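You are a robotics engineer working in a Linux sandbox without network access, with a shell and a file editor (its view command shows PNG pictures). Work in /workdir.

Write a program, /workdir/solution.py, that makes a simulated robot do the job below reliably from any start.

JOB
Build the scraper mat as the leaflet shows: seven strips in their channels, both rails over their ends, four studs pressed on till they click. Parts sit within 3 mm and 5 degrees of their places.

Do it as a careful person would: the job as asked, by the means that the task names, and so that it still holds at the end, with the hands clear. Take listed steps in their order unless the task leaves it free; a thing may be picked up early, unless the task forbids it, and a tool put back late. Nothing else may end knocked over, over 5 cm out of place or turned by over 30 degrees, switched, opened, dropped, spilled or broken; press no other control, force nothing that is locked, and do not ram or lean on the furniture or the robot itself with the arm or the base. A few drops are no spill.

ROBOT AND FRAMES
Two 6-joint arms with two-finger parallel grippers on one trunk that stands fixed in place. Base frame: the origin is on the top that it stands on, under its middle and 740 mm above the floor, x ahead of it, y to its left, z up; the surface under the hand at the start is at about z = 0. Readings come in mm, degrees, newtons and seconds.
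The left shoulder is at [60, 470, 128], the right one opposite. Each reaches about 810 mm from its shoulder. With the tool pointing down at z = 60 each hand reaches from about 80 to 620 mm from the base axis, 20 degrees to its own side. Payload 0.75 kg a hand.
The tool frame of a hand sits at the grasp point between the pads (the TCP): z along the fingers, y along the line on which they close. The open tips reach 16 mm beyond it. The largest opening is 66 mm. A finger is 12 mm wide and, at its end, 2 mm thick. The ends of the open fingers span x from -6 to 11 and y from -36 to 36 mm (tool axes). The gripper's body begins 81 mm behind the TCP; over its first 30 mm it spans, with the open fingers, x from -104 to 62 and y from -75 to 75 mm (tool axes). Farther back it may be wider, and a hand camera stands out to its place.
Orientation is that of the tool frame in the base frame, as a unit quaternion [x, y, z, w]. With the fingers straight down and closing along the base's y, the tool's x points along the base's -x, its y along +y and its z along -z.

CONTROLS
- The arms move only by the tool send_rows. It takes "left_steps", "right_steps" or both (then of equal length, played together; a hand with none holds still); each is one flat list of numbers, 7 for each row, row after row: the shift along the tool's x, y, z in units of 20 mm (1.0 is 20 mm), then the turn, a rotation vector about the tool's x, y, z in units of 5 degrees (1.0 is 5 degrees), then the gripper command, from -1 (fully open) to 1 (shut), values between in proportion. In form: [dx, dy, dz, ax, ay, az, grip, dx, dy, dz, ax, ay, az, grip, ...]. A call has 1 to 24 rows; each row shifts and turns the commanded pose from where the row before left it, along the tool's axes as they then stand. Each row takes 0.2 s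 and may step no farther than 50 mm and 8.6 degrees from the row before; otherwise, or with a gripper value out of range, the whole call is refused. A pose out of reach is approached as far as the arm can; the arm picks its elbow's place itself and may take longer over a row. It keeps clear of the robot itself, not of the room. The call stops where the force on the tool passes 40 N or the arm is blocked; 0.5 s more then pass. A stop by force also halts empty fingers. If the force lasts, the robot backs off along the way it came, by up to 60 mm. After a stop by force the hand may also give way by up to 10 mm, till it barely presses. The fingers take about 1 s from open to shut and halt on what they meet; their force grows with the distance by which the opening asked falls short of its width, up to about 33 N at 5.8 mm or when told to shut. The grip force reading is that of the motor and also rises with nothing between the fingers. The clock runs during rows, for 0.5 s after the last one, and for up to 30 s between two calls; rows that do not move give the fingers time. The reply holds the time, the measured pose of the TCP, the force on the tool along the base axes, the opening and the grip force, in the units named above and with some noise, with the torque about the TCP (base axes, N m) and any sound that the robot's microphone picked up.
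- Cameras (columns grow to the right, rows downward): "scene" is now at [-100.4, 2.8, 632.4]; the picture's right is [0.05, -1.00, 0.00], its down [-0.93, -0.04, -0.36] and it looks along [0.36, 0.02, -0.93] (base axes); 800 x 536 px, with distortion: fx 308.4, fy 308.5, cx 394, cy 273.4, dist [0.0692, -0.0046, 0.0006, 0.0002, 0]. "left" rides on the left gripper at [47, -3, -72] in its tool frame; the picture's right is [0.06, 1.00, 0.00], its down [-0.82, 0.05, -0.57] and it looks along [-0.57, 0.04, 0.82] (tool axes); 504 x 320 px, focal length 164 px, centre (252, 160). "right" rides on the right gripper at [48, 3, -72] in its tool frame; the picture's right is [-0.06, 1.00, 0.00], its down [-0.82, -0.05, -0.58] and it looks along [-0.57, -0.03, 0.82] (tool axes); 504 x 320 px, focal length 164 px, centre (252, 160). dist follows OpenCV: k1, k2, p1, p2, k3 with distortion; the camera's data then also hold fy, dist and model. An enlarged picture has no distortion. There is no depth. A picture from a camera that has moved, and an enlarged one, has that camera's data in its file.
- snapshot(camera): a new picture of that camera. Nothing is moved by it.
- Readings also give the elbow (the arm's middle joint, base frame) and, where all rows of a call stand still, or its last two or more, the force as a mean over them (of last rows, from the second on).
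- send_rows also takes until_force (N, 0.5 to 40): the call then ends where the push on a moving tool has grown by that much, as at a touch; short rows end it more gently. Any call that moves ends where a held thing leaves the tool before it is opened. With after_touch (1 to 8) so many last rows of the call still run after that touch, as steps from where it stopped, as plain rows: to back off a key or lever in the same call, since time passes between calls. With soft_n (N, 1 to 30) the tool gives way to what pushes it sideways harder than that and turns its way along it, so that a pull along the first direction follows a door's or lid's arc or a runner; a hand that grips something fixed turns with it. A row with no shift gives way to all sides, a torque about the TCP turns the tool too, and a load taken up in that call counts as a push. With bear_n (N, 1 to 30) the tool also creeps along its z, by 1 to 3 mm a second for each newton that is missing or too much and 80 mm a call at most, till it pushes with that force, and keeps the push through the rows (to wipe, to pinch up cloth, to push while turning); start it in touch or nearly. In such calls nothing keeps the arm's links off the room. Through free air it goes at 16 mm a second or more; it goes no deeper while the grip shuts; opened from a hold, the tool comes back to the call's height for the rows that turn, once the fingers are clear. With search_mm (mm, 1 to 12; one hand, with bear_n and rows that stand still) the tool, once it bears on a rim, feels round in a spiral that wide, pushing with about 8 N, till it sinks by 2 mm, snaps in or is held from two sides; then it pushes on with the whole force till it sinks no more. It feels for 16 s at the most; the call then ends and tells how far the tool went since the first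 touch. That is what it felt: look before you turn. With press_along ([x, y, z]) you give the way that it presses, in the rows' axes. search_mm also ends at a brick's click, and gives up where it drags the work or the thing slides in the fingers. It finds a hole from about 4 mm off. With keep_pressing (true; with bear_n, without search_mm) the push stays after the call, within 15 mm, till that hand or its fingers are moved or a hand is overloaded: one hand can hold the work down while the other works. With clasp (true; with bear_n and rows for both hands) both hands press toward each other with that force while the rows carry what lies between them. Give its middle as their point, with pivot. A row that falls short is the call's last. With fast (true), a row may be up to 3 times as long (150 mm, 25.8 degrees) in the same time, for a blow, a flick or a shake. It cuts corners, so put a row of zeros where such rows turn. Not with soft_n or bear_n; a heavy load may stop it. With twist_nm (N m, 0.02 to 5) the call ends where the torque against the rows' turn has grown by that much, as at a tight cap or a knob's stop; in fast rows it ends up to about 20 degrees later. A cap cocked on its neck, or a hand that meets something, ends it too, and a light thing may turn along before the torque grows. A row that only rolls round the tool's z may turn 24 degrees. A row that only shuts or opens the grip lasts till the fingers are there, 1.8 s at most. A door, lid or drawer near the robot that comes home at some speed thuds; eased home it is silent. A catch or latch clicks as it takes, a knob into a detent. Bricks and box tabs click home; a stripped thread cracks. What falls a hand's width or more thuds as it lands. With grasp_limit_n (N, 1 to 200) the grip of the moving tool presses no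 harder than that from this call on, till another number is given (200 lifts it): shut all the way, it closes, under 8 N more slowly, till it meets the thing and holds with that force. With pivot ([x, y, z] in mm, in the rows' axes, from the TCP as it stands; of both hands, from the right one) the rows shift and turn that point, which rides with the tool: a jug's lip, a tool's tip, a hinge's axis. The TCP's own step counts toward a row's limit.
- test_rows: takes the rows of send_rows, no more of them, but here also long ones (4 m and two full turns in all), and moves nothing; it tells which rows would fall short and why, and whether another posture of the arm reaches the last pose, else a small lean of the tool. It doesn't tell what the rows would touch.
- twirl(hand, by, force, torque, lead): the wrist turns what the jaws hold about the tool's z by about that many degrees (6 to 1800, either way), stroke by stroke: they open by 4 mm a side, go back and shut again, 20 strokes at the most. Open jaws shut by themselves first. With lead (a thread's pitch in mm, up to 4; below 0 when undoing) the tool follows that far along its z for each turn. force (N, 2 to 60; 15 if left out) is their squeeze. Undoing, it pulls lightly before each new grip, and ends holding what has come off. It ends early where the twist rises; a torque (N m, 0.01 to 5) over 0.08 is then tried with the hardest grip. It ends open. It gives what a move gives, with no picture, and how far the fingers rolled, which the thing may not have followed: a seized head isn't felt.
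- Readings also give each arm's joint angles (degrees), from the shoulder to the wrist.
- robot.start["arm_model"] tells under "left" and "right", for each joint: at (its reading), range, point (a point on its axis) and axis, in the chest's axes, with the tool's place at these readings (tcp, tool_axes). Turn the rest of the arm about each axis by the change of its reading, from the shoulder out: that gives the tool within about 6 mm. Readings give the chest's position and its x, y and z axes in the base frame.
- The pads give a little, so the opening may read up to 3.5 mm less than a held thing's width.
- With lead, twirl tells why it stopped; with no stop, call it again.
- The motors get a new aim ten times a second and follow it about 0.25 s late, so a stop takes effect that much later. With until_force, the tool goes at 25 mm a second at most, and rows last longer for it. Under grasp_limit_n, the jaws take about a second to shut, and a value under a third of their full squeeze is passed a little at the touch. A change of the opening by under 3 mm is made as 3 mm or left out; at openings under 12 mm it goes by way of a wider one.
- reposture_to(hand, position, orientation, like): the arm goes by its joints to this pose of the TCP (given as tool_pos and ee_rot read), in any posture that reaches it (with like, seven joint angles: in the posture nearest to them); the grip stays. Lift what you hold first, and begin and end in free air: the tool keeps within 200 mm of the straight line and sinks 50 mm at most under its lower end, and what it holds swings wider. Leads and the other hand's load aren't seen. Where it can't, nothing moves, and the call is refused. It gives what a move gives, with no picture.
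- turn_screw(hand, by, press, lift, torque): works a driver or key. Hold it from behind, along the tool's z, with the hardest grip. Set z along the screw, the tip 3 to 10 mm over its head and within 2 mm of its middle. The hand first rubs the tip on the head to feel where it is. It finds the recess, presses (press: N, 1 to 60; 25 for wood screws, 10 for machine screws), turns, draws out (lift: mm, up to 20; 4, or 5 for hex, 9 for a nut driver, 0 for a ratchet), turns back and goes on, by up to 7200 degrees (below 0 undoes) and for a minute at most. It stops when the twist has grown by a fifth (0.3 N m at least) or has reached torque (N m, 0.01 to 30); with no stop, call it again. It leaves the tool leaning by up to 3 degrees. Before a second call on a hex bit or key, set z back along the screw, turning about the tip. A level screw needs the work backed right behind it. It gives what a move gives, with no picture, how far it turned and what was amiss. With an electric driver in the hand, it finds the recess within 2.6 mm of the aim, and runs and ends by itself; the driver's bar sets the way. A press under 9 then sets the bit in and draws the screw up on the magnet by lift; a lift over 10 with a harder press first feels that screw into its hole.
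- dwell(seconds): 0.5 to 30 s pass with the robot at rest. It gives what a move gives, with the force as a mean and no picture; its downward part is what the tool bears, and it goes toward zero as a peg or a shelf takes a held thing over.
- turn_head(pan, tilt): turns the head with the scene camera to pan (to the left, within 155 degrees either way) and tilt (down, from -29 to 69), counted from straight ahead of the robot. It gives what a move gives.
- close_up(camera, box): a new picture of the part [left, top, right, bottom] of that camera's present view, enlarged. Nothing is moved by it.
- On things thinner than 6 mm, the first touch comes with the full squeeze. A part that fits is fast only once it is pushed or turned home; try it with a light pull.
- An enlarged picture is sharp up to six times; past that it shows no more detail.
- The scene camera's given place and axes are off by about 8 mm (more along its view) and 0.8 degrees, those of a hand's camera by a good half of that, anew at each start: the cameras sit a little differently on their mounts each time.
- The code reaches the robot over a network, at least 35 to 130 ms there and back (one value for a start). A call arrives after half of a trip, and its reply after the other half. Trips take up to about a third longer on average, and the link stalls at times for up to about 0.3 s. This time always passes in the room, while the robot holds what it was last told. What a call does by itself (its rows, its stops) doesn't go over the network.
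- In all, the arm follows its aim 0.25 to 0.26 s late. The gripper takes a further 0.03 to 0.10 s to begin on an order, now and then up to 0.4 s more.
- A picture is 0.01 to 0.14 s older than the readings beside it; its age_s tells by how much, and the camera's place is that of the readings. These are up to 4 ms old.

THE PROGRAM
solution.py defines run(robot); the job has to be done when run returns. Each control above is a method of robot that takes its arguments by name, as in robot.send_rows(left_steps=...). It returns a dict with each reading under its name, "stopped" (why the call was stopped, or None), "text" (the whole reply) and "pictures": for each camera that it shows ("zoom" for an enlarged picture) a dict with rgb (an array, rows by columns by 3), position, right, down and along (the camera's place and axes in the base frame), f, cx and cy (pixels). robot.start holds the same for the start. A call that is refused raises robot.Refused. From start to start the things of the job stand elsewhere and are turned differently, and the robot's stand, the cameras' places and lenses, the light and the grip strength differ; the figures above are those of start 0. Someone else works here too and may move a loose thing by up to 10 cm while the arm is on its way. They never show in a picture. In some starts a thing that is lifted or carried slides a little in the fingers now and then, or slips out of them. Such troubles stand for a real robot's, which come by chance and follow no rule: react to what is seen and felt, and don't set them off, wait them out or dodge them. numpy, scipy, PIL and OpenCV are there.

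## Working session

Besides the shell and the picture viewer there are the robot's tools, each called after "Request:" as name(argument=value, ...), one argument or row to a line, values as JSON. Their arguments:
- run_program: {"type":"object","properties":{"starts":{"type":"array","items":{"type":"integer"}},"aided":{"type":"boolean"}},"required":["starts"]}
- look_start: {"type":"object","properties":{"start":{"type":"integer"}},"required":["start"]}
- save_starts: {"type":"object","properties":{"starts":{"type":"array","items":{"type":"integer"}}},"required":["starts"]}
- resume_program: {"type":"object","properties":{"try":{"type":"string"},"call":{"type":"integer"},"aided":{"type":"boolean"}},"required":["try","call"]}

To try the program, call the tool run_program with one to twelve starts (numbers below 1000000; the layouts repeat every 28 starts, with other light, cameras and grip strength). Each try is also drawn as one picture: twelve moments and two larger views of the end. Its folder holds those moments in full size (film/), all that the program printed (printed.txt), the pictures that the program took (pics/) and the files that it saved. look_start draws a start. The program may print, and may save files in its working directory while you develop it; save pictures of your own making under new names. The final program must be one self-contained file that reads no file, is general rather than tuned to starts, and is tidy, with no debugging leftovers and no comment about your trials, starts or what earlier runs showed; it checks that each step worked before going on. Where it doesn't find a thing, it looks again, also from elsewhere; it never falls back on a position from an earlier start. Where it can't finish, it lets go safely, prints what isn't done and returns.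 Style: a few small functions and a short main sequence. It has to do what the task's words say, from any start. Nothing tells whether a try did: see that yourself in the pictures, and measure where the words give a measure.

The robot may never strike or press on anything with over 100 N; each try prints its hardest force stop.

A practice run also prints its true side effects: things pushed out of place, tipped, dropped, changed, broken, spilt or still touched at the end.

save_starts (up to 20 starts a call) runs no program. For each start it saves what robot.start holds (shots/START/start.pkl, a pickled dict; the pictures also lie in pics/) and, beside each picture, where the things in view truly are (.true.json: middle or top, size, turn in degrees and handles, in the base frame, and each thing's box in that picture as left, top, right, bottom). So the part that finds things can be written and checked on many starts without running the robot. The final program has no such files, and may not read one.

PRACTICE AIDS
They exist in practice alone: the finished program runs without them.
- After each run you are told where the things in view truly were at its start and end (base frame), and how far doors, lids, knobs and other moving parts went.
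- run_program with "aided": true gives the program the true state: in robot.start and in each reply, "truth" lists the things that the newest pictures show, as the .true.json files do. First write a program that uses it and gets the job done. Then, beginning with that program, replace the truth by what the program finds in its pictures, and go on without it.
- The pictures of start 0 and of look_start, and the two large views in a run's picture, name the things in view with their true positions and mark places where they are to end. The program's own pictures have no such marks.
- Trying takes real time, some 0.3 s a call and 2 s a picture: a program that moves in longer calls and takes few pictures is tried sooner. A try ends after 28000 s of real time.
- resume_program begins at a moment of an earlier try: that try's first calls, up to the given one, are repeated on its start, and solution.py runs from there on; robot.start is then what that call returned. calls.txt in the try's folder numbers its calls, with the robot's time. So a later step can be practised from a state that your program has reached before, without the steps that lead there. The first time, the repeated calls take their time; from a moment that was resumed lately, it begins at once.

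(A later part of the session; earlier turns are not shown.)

```bash
cd /workdir; cat src/c_arm.py; cat dev/rp.py
```

```text
# ---------------------------------------------------------------- arms

JOINTS = [0, 1, 3, 4, 5, 6]
TIPS = pose(4, 0, 16)                                   # the hand's frame in the tool's
FULL_SPAN = 598                                         # from shoulder to wrist, with some bend left
BENT = np.array([0.0, -20, 98, 0, 103, 0])              # the posture that the joints are solved from
RAISED = pose(z=50)                                     # how high above its place a part is carried
SAG = np.array([0, 1.3, 0.3, 0, 0, 0])                  # how far each joint hangs below its command
PLAY = np.array([0.14, 1.03, 0.33, 0.1, 0.14, 0.1])     # how far friction holds each joint back
GIVE = np.array([0, 0.0124, 0.0145, 0.03, 0.03, 0])     # how soft the joints are
BODY = np.array([(x, side * y, z) for side in (1, -1) for x, y, z in (
    *((x, y, z) for x, y in ((-108, 35), (58, 35), (-35, 75), (35, 75)) for z in (-97, -127)),
    (15, 58, -48), (-15, 58, -48), (20, 30, -40), (-20, 30, -40), (55, 10, -80))])
UNKNOWN = np.diag(np.square([2, 2, 2, 3, 3, 3, 2, 2, 2, 0.4, 0.4, 0.4, 10, 10, 2, 0.25, 0.25, 0.8] + [0] * 6))
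BLUR = np.diag(np.square([0.2, 0.2, 0.2, 0.06, 0.06, 0.06]))      # what a picture can't resolve
SLIDE = np.diag(np.square([1.5, 0.1, 0.6, 0.2, 1.5, 0.1]))        # how a part may shift in the fingers


class Trouble(Exception):
    """A step has not worked."""


def carried(T):
    """Takes a small move along a frame's axes to the same move along its parent's."""
    R = T[:3, :3]
    return np.block([[R, np.cross(T[:3, 3], R.T).T * np.pi / 180], [np.zeros((3, 3)), R]])


class Arm:
    """One arm. Its poses are those of the hand as the hand's camera finds it, not as it reads."""

    def __init__(self, robot, side):
        self.robot, self.side, self.readings = robot, side, robot.start
        model, chest = robot.start["arm_model"][side], np.array(robot.start["chest position"])
        self.zero, self.range, points, axes = (np.array(model[k])[JOINTS] for k in ("at", "range", "point", "axis"))
        self.points, self.axes = points + chest, axes / norm(axes, axis=1, keepdims=True)
        self.rest = frame(model["tool_axes"], model["tcp"] + chest)
        self.shoulder = self.points[1]
        self.home = pose(300, self.shoulder[1], 280) @ DOWN
        self.mount = inv(self.tool(self.joints) @ TIPS) @ View(robot.start["pictures"][side]).given
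        self.error = np.zeros(18)       # of the joints' zeros, of the hand on the wrist, of the arm's stand
        self.doubt = UNKNOWN.copy()     # of these, and of the held part's pose in the fingers
        self.sag, self.slack = SAG, np.zeros(6)
        self.plan, self.aim = BENT, None
        self.opening, self.clicked = 66.0, False
        self.held = self.grip = self.source = None      # the part, its pose in the hand, and where it lay

    @property
    def joints(self):
        return np.array(self.readings[self.side + "_joint angles"])[JOINTS]

    @property
    def gap(self):
        return self.readings[self.side + "_finger_gap"]

    def tool(self, q, rates=False):
        """The tool's pose at these joint readings, and if asked how each joint moves it."""
        T, screws = np.eye(4), []
        for axis, point, angle in zip(self.axes, self.points, np.radians(q - self.zero)):
            screws.append([T[:3, :3] @ axis, apply(T, point)])
            step = np.eye(4)
            step[:3, :3] = cv2.Rodrigues(axis * angle)[0]
            step[:3, 3] = point - step[:3, :3] @ point
            T = T @ step
        T = T @ self.rest
        axes, points = np.transpose(screws, (1, 0, 2))
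        return (T, carried(inv(T)) @ np.c_[np.cross(points, axes) * np.pi / 180, axes].T) if rates else T

    def hand(self, q=None):
        q = self.joints if q is None else q
        return pose(*self.error[12:]) @ self.tool(q + self.error[:6]) @ TIPS @ pose(*self.error[6:12])

    def aims(self, hand):
        """For a pose of the hand, or a stack of them: the model's tool pose, and the way from shoulder to wrist."""
        tool = inv(pose(*self.error[12:])) @ hand @ inv(TIPS @ pose(*self.error[6:12]))
        return tool, (tool @ (0, 0, -200, 1))[..., :3] - self.shoulder

    def solve(self, hand, q):
        """The joint readings, near q, that put the hand at this pose, or as near as a bent elbow allows."""
        wanted, span = self.aims(hand)
        wanted, q = pose(*span * min(0, FULL_SPAN / norm(span) - 1)) @ wanted, q + self.error[:6]
        for _ in range(60):
            T, rates = self.tool(q, True)
            step = np.linalg.solve(rates.T @ rates + 1e-4 * np.eye(6), rates.T @ six(inv(T) @ wanted))
            q = q + step * min(1, 12 / abs(step).max())
            if abs(step).max() < 0.01:
                break
        q[5] = (q[5] + 180) % 360 - 180
        return q - self.error[:6]

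    def strain(self, hand):
        """How awkward this pose is for the joints; infinite where they can't take it."""
        q = self.solve(hand, BENT)
        spare = min(*(q - self.range[:, 0]), *(self.range[:, 1] - q), q[4] - 15)
        return (q[5] / 100) ** 2 if spare > 8 else np.inf

    def command(self, q):
        """The pose to command for these joint readings: each joint is led by its sag and its play."""
        lead = self.slack * PLAY - self.sag
        lead[1] += (0.23 * self.slack[1] - 0.47) * (norm(self.tool(q)[:2, 3] - self.shoulder[:2]) - 450) / 150
        return self.tool(q + lead)

    def call(self, control, **arguments):
        """Has the robot move; where it stops, the plan is taken back to where the arm is."""
        try:
            self.readings = control(**arguments)
        except self.robot.Refused as refusal:
            raise Trouble(f"refused: {refusal}") from None
        self.clicked |= any(sound in self.readings["text"].partition("heard")[2] for sound in ("snap", "click"))
        if self.held:
            self.held.pose = self.hand() @ self.grip
        if self.readings["stopped"]:
            self.plan, self.aim, self.sag, self.slack = self.joints, self.tool(self.joints), SAG, np.zeros(6)
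            raise Trouble(self.readings["stopped"])

    def anchor(self, hand):
        """Goes there by the joints, which also sets the commanded pose afresh."""
        plan = self.solve(hand, self.plan)
        aim = self.command(plan)
        self.call(self.robot.reposture_to, hand=self.side, position=aim[:3, 3].tolist(),
                  orientation=Rotation.from_matrix(aim[:3, :3]).as_quat().tolist())
        self.plan, self.aim = plan, aim
        self.settle()

    def send(self, path):
        """Takes the arm through these joint readings: a row for each, or more where one would be too long."""
        rows = []
        for q in path:
            self.slack, self.plan = np.clip(self.slack + (q - self.plan) / 0.04, -1, 1), q
            start, way = self.aim, six(inv(self.aim) @ self.command(q))
            for share in np.linspace(0, 1, int(max(norm(way[:3]) / 48, norm(way[3:]) / 8.4)) + 2)[1:]:
                aim = start @ pose(*share * way)
                rows.append([*(six(inv(self.aim) @ aim) / [20, 20, 20, 5, 5, 5]).tolist(), 1 - self.opening / 33])
                self.aim = aim
        for i in range(0, len(rows), 24):
            self.call(self.robot.send_rows, **{self.side + "_steps": sum(rows[i:i + 24], [])})

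    def bulk(self):
        """Points of the hand and of the part in it."""
        part = apply(self.grip, outline(self.held.kind)[::7, :3]) if self.held else np.zeros((1, 3))
        return np.vstack([BODY, part])

    def path(self, poses, step):
        """The joint readings along straight lines through these poses; where the hand tilts on the way, it rises."""
        path, bulk = [self.plan], self.bulk()
        for hand in poses:
            first, last = path[-1], self.solve(hand, path[-1])
            start = self.hand(first)
            way, lowest = six(inv(start) @ hand), [apply(T, bulk)[:, 2].min() for T in (start, hand)]
            count = int(max(norm(way[:3]) / step, norm(way[3:]) / min(5, step / 2), abs(last - first).max() / 5) + 1)
            for share in np.arange(1, count + 1) / count:
                share += 0.3 * (share * share * (3 - 2 * share) - share)
                q = first + share * (last - first)
                between = self.hand(q)
                between[:3, 3] = start[:3, 3] + share * (hand[:3, 3] - start[:3, 3])
                between[2, 3] += max(0, np.interp(share, (0, 1), lowest) - apply(between, bulk)[:, 2].min())
                path.append(self.solve(between, q))
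        return path[1:]

    def move(self, *poses, step=22):
        way = six(inv(self.hand(self.plan)) @ poses[-1])
        self.doubt += UNKNOWN * min(0.01, norm(way * [1, 1, 1, 2, 2, 2]) / 30000)
        self.send(self.path(poses, step))

    def travel(self, goal, things):
        """Goes to a pose above the work by the route that keeps best clear of the tall things."""
        bulk, tall = self.bulk(), [thing for thing in things if thing.kind in ("robot", "leaflet")]
        start, routes = self.hand(self.plan), [[goal]]
        for x, y in ((280, 0.5), (340, 0.7)):
            hubs = [frame(T[:3, :3].T, (x, y * self.shoulder[1], min(start[2, 3], goal[2, 3]))) for T in (start, goal)]
            routes += [[hubs[0], goal], [hubs[1], goal], [*hubs, goal]]

        def risk(route):
            rooms = [clearance(apply(self.hand(q), bulk), tall).min() for q in self.path(route, 22)]
            return len(rooms) + np.square(np.maximum(0, 35 - np.array(rooms))).sum() / 10

        self.move(*min(routes, key=risk))
        self.settle()

    def push(self, base, newtons):
        """Presses straight down: each joint is led from its place by as much as that force bends it."""
        T, rates = self.tool(base, True)
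        goal = base - newtons * GIVE * (T[2, :3] @ rates[:3])
        count = int(abs(goal - self.plan).max() / (0.15 if newtons else 0.6)) + 1
        self.send(np.linspace(self.plan, goal, count + 1)[1:])

    def withdraw(self):
        """Rises from wherever a mishap or a hard push has left the arm, and starts its commands afresh."""
        hand, self.sag = self.hand(), SAG
        self.move(pose(z=max(10, 85 - hand[2, 3])) @ hand, step=10)
        self.anchor(self.hand())

    def parked(self):
        return norm(self.hand()[:3, 3] - self.home[:3, 3]) < 60

    def settle(self):
        """In free air: takes the place where the arm has come to rest as that of its command."""
        self.sag = np.clip(self.sag + self.joints - self.plan, SAG - 3, SAG + 3)
        self.plan = self.joints

    def reach(self, hand, within=1.0, step=22):
        """Goes to a pose in free air and corrects till it is there."""
        for _ in range(5):
            self.move(hand, step=step)
            if self.readings[self.side + "_force"][2] > 16 and self.hand()[2, 3] > hand[2, 3] + 3:
                raise Trouble("something is in the way")
            self.settle()
            miss = norm(six(inv(hand) @ self.hand()) * [1, 1, 1, 1, 1.5, 1.5])
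            if miss < within:
                break
        if miss > 10:
            raise Trouble("the arm doesn't get there")

    def fingers(self, opening):
        self.opening = opening
        self.send([self.plan])

    def take(self, thing, hold, width):
        """Shuts the fingers, which centres the thing and sets it straight between them, and lifts it."""
        opening, holding = self.opening, False
        with suppress(Trouble):
            self.fingers(0)
            holding = -4 < self.gap - width < 3
        if not holding:
            self.fingers(opening)
            raise Trouble("the grasp has missed")
        self.grip = pose(*six(inv(self.hand()) @ thing.pose @ hold) * [1, 0, 1, 0, 1, 0]) @ inv(hold)
        self.held, self.source = thing, self.hand() @ self.grip
        self.doubt[18:], self.doubt[:, 18:] = 0, 0
        self.doubt[18:, 18:] = 0.3 ** 2 * np.eye(6)
        self.rise()

    def rise(self):
        """Goes up. Open fingers first back out, the flatter the more one of them lies under the other."""
        hand = self.hand()
        clear = pose(*-20 * abs(hand[2, 1]) * hand[:2, 2]) @ hand @ pose(z=-20) if self.opening else pose(z=20) @ hand
        self.move(clear, pose(z=30) @ clear, step=10)
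        self.settle()

    def let_go(self):
        self.held, self.plan, self.slack = None, self.joints, np.zeros(6)
        self.fingers(self.gap + 10)
        self.settle()
        self.rise()

    def view(self, enlarged=False):
        box = [126, 90, 378, 250] if enlarged else [0, 0, 504, 320]
        return self.attach(View(self.robot.close_up(camera=self.side, box=box)["pictures"]["zoom"]))

    def attach(self, view):
        """Puts the hand's picture, and the part in the hand, where the hand is now known to be."""
        hand = self.hand()
        view.pose, view.solids = hand @ self.mount, [(hand, solid) for solid in finger_solids(self.gap)]
        if self.held:
            self.held.pose = hand @ self.grip
        return view

    def solids(self):
        return [(self.hand(), solid) for solid in finger_solids(self.gap) + [block(83, 75, -200, -85, (-25, 0))]]

    def find_fingers(self):
        """Measures how the camera sits on the hand, from pictures of the fingers at several openings."""
        for turn in (0, 40, -40):
            self.anchor(self.home @ pose(rz=turn))
            mount, sightings = self.mount, []
            for opening in (66, 38, 14):
                self.fingers(opening)
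                view, edges = self.view(True), finger_edges(self.gap)
                view.pose = mount
                sightings.append((view, edges[view.shows(edges[:, :3])]))
            for _ in range(2):
                move, match, _ = align(sightings, np.eye(4), np.array([5, 5, 5, 0.4, 0.4, 0.4]), 300)
                mount = inv(move) @ mount
                for view, _ in sightings:
                    view.pose = mount
            if match.min() > 0.6:
                self.mount = mount
                return
        raise Trouble(f"the {self.side} camera doesn't show the fingers")

    def rates(self):
        """How the errors move the hand along its own axes."""
        joints = carried(inv(TIPS)) @ self.tool(self.joints + self.error[:6], True)[1]
        return np.hstack([joints, np.eye(6), carried(inv(self.hand())), np.zeros((6, 6))])

    def learn(self, view, edges, pivot, rates, tries):
        """One step of a Kalman filter on the errors; rates tell how they move the edges about the pivot."""
        doubt = rates @ self.doubt @ rates.T + BLUR
        spread = 1.5 * np.sqrt(np.diag(doubt)) + [1, 1, 1, 0.3, 0.3, 0.3]
        move, match, firm = align([(view, edges)], pivot, spread, tries)
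        shift = six(inv(pivot) @ move @ pivot)
        if match.mean() < 0.5 or abs(shift / spread).max() > 4:
            return np.zeros(2)
        told = firm - np.diag(1 / spread ** 2)
        gain = self.doubt @ rates.T @ inv(told @ doubt + np.eye(6))
        change = gain @ firm @ shift
        self.error, self.doubt = self.error + change[:18], self.doubt - gain @ told @ rates @ self.doubt
        if self.held:
            self.grip = self.grip @ pose(*change[18:])
        return match

    def look(self, marks, others):
        """Finds the hand's true pose from the things in its picture. Gives the picture."""
        view = self.view()
        self.doubt[6:12, 6:12] += BLUR
        for tries in (200 if self.error.any() else 2000, 1):        # the first look searches widely
            edges = view.edges(marks, others)
            if len(edges) > 10 and not self.learn(view, edges, self.hand(), -self.rates(), tries).any():
                self.doubt += 0.05 * UNKNOWN
                raise Trouble("the hand's camera doesn't show what it should")
            self.attach(view)
        return view

    def watch_part(self, view, above, others):
        """Finds how the part now sits in the fingers, in the hand's picture and in one from above."""
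        for slide, enough in ((SLIDE, 0.6), (16 * SLIDE, 0.48)):
            self.doubt[18:, 18:] += carried(inv(self.grip)) @ slide @ carried(inv(self.grip)).T
            matches = []
            for picture in (view, above):
                above.solids = self.solids()
                rates = np.eye(6, 24, 18) + (picture is above) * carried(inv(self.grip)) @ self.rates()
                matches.append(self.learn(picture, picture.edges([self.held], others), self.held.pose, rates, 100))
                self.attach(view)
            if np.max(matches, 0).min() > enough:
                return
        raise Trouble("the part doesn't show in the fingers")
import sys;sys.path.insert(0,'/workdir/dev')
from dbg import *
exec(''.join(open(f'/workdir/src/{n}.py').read() for n in('a_geom','b_find','c_arm')))
COL=[(255,0,255),(0,255,255),(255,80,0),(255,80,0),(255,0,0),(0,255,0),(0,0,255),(0,160,255)]
def draw(view,edges,k=1,text=''):
    im=cv2.resize((255*(view.rgb[:,:,::-1]/255.)**.7).astype(np.uint8),None,fx=k,fy=k,interpolation=cv2.INTER_CUBIC)
    if len(edges):
        r,n=probe(view,edges,np.eye(4),5);ok=abs(n[:,10])<1.5
        for (u,v),o in zip(view.project(edges[:,:3]),ok): cv2.circle(im,(int(((u+.5)*k-.5)*16),int(((v+.5)*k-.5)*16)),10 if k==1 else 16,(0,255,0) if o else (255,0,255),-1,cv2.LINE_AA,4)
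    cv2.putText(im,text,(5,im.shape[0]-8),0,.6,(0,255,255));return im
def pic(run,n):
    calls=[int(l.split()[0]) for l in open(run+'/calls.txt') if 'close_up' in l or 'snapshot' in l]
    files=sorted((f for f in glob.glob(f'{run}/pics/*.png') if '/000_' not in f),key=lambda f:int(os.path.basename(f).split('_')[0]))
    return View(load_pic(files[calls.index(n)]))
def things(l): return [Thing(*t[:2]) for t in l]
class R: pass
def arm_at(run,ev):
    s=int(run.split('start')[1].strip('/'))%28
    r=R();r.start=pickle.load(open(f'/workdir/shots/{s}/start.pkl','rb'));a=Arm(r,ev['side'])
    a.readings=dict(a.readings);q=np.zeros(7);q[JOINTS]=ev['q'];a.readings[a.side+'_joint angles']=q;a.readings[a.side+'_finger_gap']=ev['gap']
    a.mount,a.error,a.doubt,a.grip=ev['mount'],ev['error'].copy(),ev['doubt'].copy(),ev['grip'];a.held=ev["held"] and Thing(*ev["held"][:2])
    return a
def events(run): return pickle.load(open(run+'/ev.pkl','rb'))
def show_look(run,call,k=2):
    ev=[e for e in events(run) if e['what']=='look' and e['call']==call-1][0];a=arm_at(run,ev);v=pic(run,call);a.view=lambda:a.attach(v)
    marks=things(ev['marks']);others=marks+things(ev['others'])+([a.held] if a.held else [])
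    try: a.look(marks,others)
    except Trouble: pass
    return draw(v,v.edges(marks,others),k,f'look {call}')
def show_bed(run,call,k=1):
    ev=[e for e in events(run) if e['what']=='watch' and e['call']==call+1][0];a=arm_at(run,ev);v=pic(run,call);v.pose=ev['above'];v.solids=a.solids()
    ts=things(ev['others']);mat=[t for t in ts if t.pose[2,3]>1 or t.kind=='bed']
    return draw(v,v.edges(mat,ts+[a.held]),k,f'bed {call}')
def show_refit(run,call,kind,k=1,n=0,which=0,crop=True):
    ev=[e for e in events(run) if e['what']=='refit' and e['kind']==kind and e['call']==call][n]
    vs=[]
    for c,p,s in ev['views']: v=pic(run,c);v.pose=p;v.solids=s;vs.append(v)
    t=Thing(kind,ev['pose']);others=things(ev['others']);m=refit(t,vs,others,ev['spread'],ev['tries'])
    v=vs[which];e=v.edges([t],others);im=draw(v,e,k)
    if crop and len(e):
        uv=v.project(e[:,:3])*k;a=np.maximum(uv.min(0)-40*k,0).astype(int);b=(uv.max(0)+40*k).astype(int);im=im[a[1]:b[1],a[0]:b[0]].copy()
    cv2.putText(im,f'{run[-3:]} {call} %.2f %.2f'%tuple(m),(5,18),0,.6,(0,255,255));return im
```

```bash
cd /workdir; for s in 60606 90210; do echo == $s; grep -nE 'SEATED|COAX|TROUBLE|PICK|FIT|THREAD' runs/030_start$s/log.txt | sed -n '1,200p' | grep -E 'rail' | cut -c1-190 | head -14; done; cat dev/hook.py | head -120
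```

```text
== 60606
602:[306] PICK left rail [267.9 559.4   2.3  -0.1   0.3  -3.5] q0 askew cost 7.4 hold [ 0.   0.  -0.5  0.   0.   0. ] goal [457.3  83.6  12.   -0.    0.  -90.4]
676:[354] SEATED rail False
702:[369] SEATED rail False
724:[380] SEATED rail False
733:[381] PICK left rail [455.9  87.9  14.2   0.2  -0.7  91.1] q0 askew cost 7.2 hold [  0.    0.   -0.5   0.    0.  180. ] goal [460.1  88.   12.    0.    0.   90.6]
751:[390] SEATED rail False
772:[400] SEATED rail False
794:[411] SEATED rail False
803:[412] PICK left rail [455.9  87.9  14.2   0.3  -0.6  91. ] q0 askew cost 11.6 hold [ 0.   0.  -0.5  0.   0.   0. ] goal [460.1  87.9  12.   -0.    0.  -89.4]
821:[423] SEATED rail False
842:[433] SEATED rail False
863:[443] SEATED rail False
872:[444] PICK left rail [455.9  87.8  14.3   0.3  -0.7  91.1] q0 askew cost 12.8 hold [  0.    0.    2.1  18.8  -0.  179. ] goal [460.1  87.9  12.    0.    0.   90.6]
890:[453] SEATED rail False
== 90210
564:[280] PICK left rail [431.6 619.6   4.   -0.   -0.    3.6] q0  cost 5.5 hold [  0.    0.    0.1   0.  -12.    0. ] goal [452.8  60.8  12.    0.    0.  -89.2]
637:[327] SEATED rail False
661:[340] SEATED rail False
683:[351] SEATED rail False
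692:[352] PICK left rail [450.9  65.6  14.4   0.2  -0.5  92.2] q0 askew cost 13.1 hold [  0.    0.    0.1  18.8  -0.  179. ] goal [455.9  66.   12.    0.   -0.   91.9]
710:[361] SEATED rail False
734:[374] SEATED rail False
755:[384] SEATED rail False
764:[385] PICK left rail [450.9  65.6  14.4   0.2  -0.5  92.1] q0 askew cost 16.2 hold [  0.    0.    0.1  18.8  -0.  179. ] goal [455.9  65.9  12.    0.   -0.   91.9]
785:[397] SEATED rail False
808:[409] SEATED rail False
828:[418] SEATED rail False
837:[419] PICK left rail [450.9  65.5  14.4   0.2  -0.5  92.2] q0 askew cost 16.3 hold [18.   0.   0.1  0.  12.   0. ] goal [456.   65.9  12.    0.   -0.   91.9]
880:[448] SEATED rail False


# ======================= development only
import pickle,time as _t,json as _j
np.set_printoptions(precision=1,suppress=True,linewidth=220)
LOG=[];NPIC=[0];CALL=[0]
def say(*a):
    with open('log.txt','a') as f: print(f'[{CALL[0]}]',*a,file=f)
class Rec:
    def __init__(s,robot): s.robot=robot;s.start=robot.start;s.Refused=robot.Refused
    def __getattr__(s,n):
        def f(**k):
            try: r=getattr(s.robot,n)(**k)
            except Exception as e: say('REFUSED',n,e);raise
            CALL[0]+=1
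            if r.get('stopped'): say('STOPPED',r['stopped'])
            for l in r.get('text','').split('\n'):
                if l.strip() and 'joints allow' not in l and 'stops so far' not in l and not l.startswith(('left_','right_','clock','chest','head pan')) and n in('send_rows','dwell','reposture_to'): say('TEXT',l[:300])
            return r
        return f
_vi=View.__init__
def _v(s,*a,**k): _vi(s,*a,**k);s.call=CALL[0]
View.__init__=_v
def trace(name,show,after=None):
    f=globals()[name]
    def g(*a,**k):
        say(name.upper(),*show(*a))
        try: r=f(*a,**k)
        except Trouble as t: say('TROUBLE in',name,t);raise
        if after: say(name.upper(),'->',*after(r,*a))
        return r
    globals()[name]=g
def onbed(sc,t): return six(inv(sc.bed.pose)@t.pose)
def tt(t): return (t.kind,six(t.pose@t.stance()),'q%d'%t.quarters(),'askew' if t.askew_in else '')
trace('pick',lambda sc,c:(c.arm.side,*tt(c.thing),'cost %.1f'%c.cost,'hold',six(inv(c.thing.stance())@c.approach@DOWN),'goal',six(c.goal)),lambda r,sc,c:(six(c.hold@c.arm.grip),))
trace('sight',lambda *a:(),lambda r,sc,arm,*a:(onbed(sc,arm.held),'grip',six(DOWN@arm.grip)))
trace('put_down',lambda sc,arm,spot:(six(spot),))
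trace('lay_strip',lambda *a:(),lambda r,sc,arm,*a:(onbed(sc,arm.held),))
trace('thread_on',lambda *a:(),lambda r,sc,arm,*a:(onbed(sc,arm.held),))
trace('press',lambda *a:(),lambda r,sc,p,st:(st.clicked,))
trace('coax_rail',lambda sc,arms,rail,end:(onbed(sc,rail),end[:3,3]))
trace('recover',lambda *a:())
trace('look_round',lambda *a:(a[2],))
trace('bring',lambda sc,arms,st,n:(st.kind,n))
trace('do_step',lambda sc,arms,st:(st.kind,st.place[:2,3]),lambda r,*a:('ok' if r else 'FAILED',))
_ff=Arm.find_fingers
def _f(s):
    m=s.mount;r=_ff(s);say('FINGERS',s.side,r,six(m@inv(s.mount)));return r
Arm.find_fingers=_f
_push=Arm.push
def _p(s,base,n):
    try: _push(s,base,n)
    finally: say('PUSH',n,np.array(s.readings[s.side+'_force']),s.hand()[:3,3],'CLICK'*s.clicked)
Arm.push=_p
_sip=Scene.shows_in_place
def _si(s,step):
    h=s.handled;r=_sip(s,step);say('SEATED' if h or r else 'empty',step.kind,r);return r
Scene.shows_in_place=_si
_send=Arm.send
def _s(s,rows,**k):
    try: _send(s,rows,**k)
    finally:
        LOG.append(dict(side=s.side,call=CALL[0],plan=s.plan,q=s.joints,cmd=s.plan-s.sag+s.slack*PLAY,slack=s.slack,F=s.readings[s.side+'_force'],M=s.readings[s.side+'_torque'],rates=s.tool(s.joints,True),hand=s.hand(),held=s.held and s.held.kind))
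        d=s.hand()@inv(s.hand(s.plan))
        say(' ',s.side[0],len(rows),'at',s.hand()[:3,3],'off',s.hand()[:3,3]-s.hand(s.plan)[:3,3],six(d)[3:],'dq',np.array2string(s.joints-s.plan,precision=2),'F',np.array(s.readings[s.side+'_force']),'gap',s.gap,s.readings[s.side+'_gripper_force'],'t',s.readings['clock'])
Arm.send=_s
_learn=Arm.learn
def _l(s,view,edges,pivot,rates,tries):
    h=s.hand();g=s.grip;m=_learn(s,view,edges,pivot,rates,tries)
    say('  learn',s.side[0],tries,'match %.2f %.2f'%tuple(m),len(edges),'shift',s.hand()[:3,3]-h[:3,3],np.array2string(six(s.hand()@inv(h))[3:],precision=2),'' if not s.held else six(inv(g)@s.grip))
    return m
Arm.learn=_l
EV=[]
def th(ts): return [(t.kind,t.pose.copy()) for t in ts]
def state(s): return dict(side=s.side,q=s.joints,gap=s.gap,mount=s.mount,error=s.error.copy(),doubt=s.doubt.copy(),grip=s.grip,held=s.held and th([s.held])[0],call=CALL[0])
_look=Arm.look
def _lk(s,marks,others):
    EV.append(dict(state(s),what='look',marks=th(marks),others=th([t for t in others if t not in marks and t is not s.held])));return _look(s,marks,others)
Arm.look=_lk
_watch=Arm.watch_part
def _w(s,view,above,others):
    EV.append(dict(state(s),what='watch',above=above.pose,others=th([t for t in others if t is not s.held])));return _watch(s,view,above,others)
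Arm.watch_part=_w
_refit=refit;QUIET=[0]
def refit(thing,views,others,spread,tries=40):
    T=thing.pose;m=_refit(thing,views,others,spread,tries)
    if QUIET[0]: return m
    say('  refit',thing.kind,'match %.2f %.2f'%tuple(m),'moved',np.array2string(six(inv(T)@thing.pose),precision=2),'at',six(thing.pose))
    EV.append(dict(what='refit',call=CALL[0],kind=thing.kind,pose=T,views=[(v.call,v.pose,v.solids) for v in views],others=th([t for t in others if t is not thing]),spread=spread,tries=tries))
    return m
_rec=recognise
def recognise(view,kind,place,known):
    QUIET[0]=1;r=_rec(view,kind,place,known);QUIET[0]=0
    say('  recognise',kind,six(place)[[0,1,5]],'-> %.1f %.2f'%r[:2],*(tt(r[2]) if r[2] else ()))
    EV.append(dict(what='recognise',call=CALL[0],kind=kind,place=place,view=(view.call,view.pose,view.solids),others=th(known),found=r[2] and r[2].pose))
    return r
_cand=candidates
def candidates(view,kind,known,before=None):
    r=_cand(view,kind,known,before)
    EV.append(dict(what='candidates',call=CALL[0],kind=kind,view=(view.call,view.pose,view.solids),before=before and (before.call,before.pose),others=th(known),found=r))
    return r
_run=run
def run(robot):
    try: _run(Rec(robot))
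    finally: pickle.dump(LOG,open('log.pkl','wb'));pickle.dump(EV,open('ev.pkl','wb'))
```

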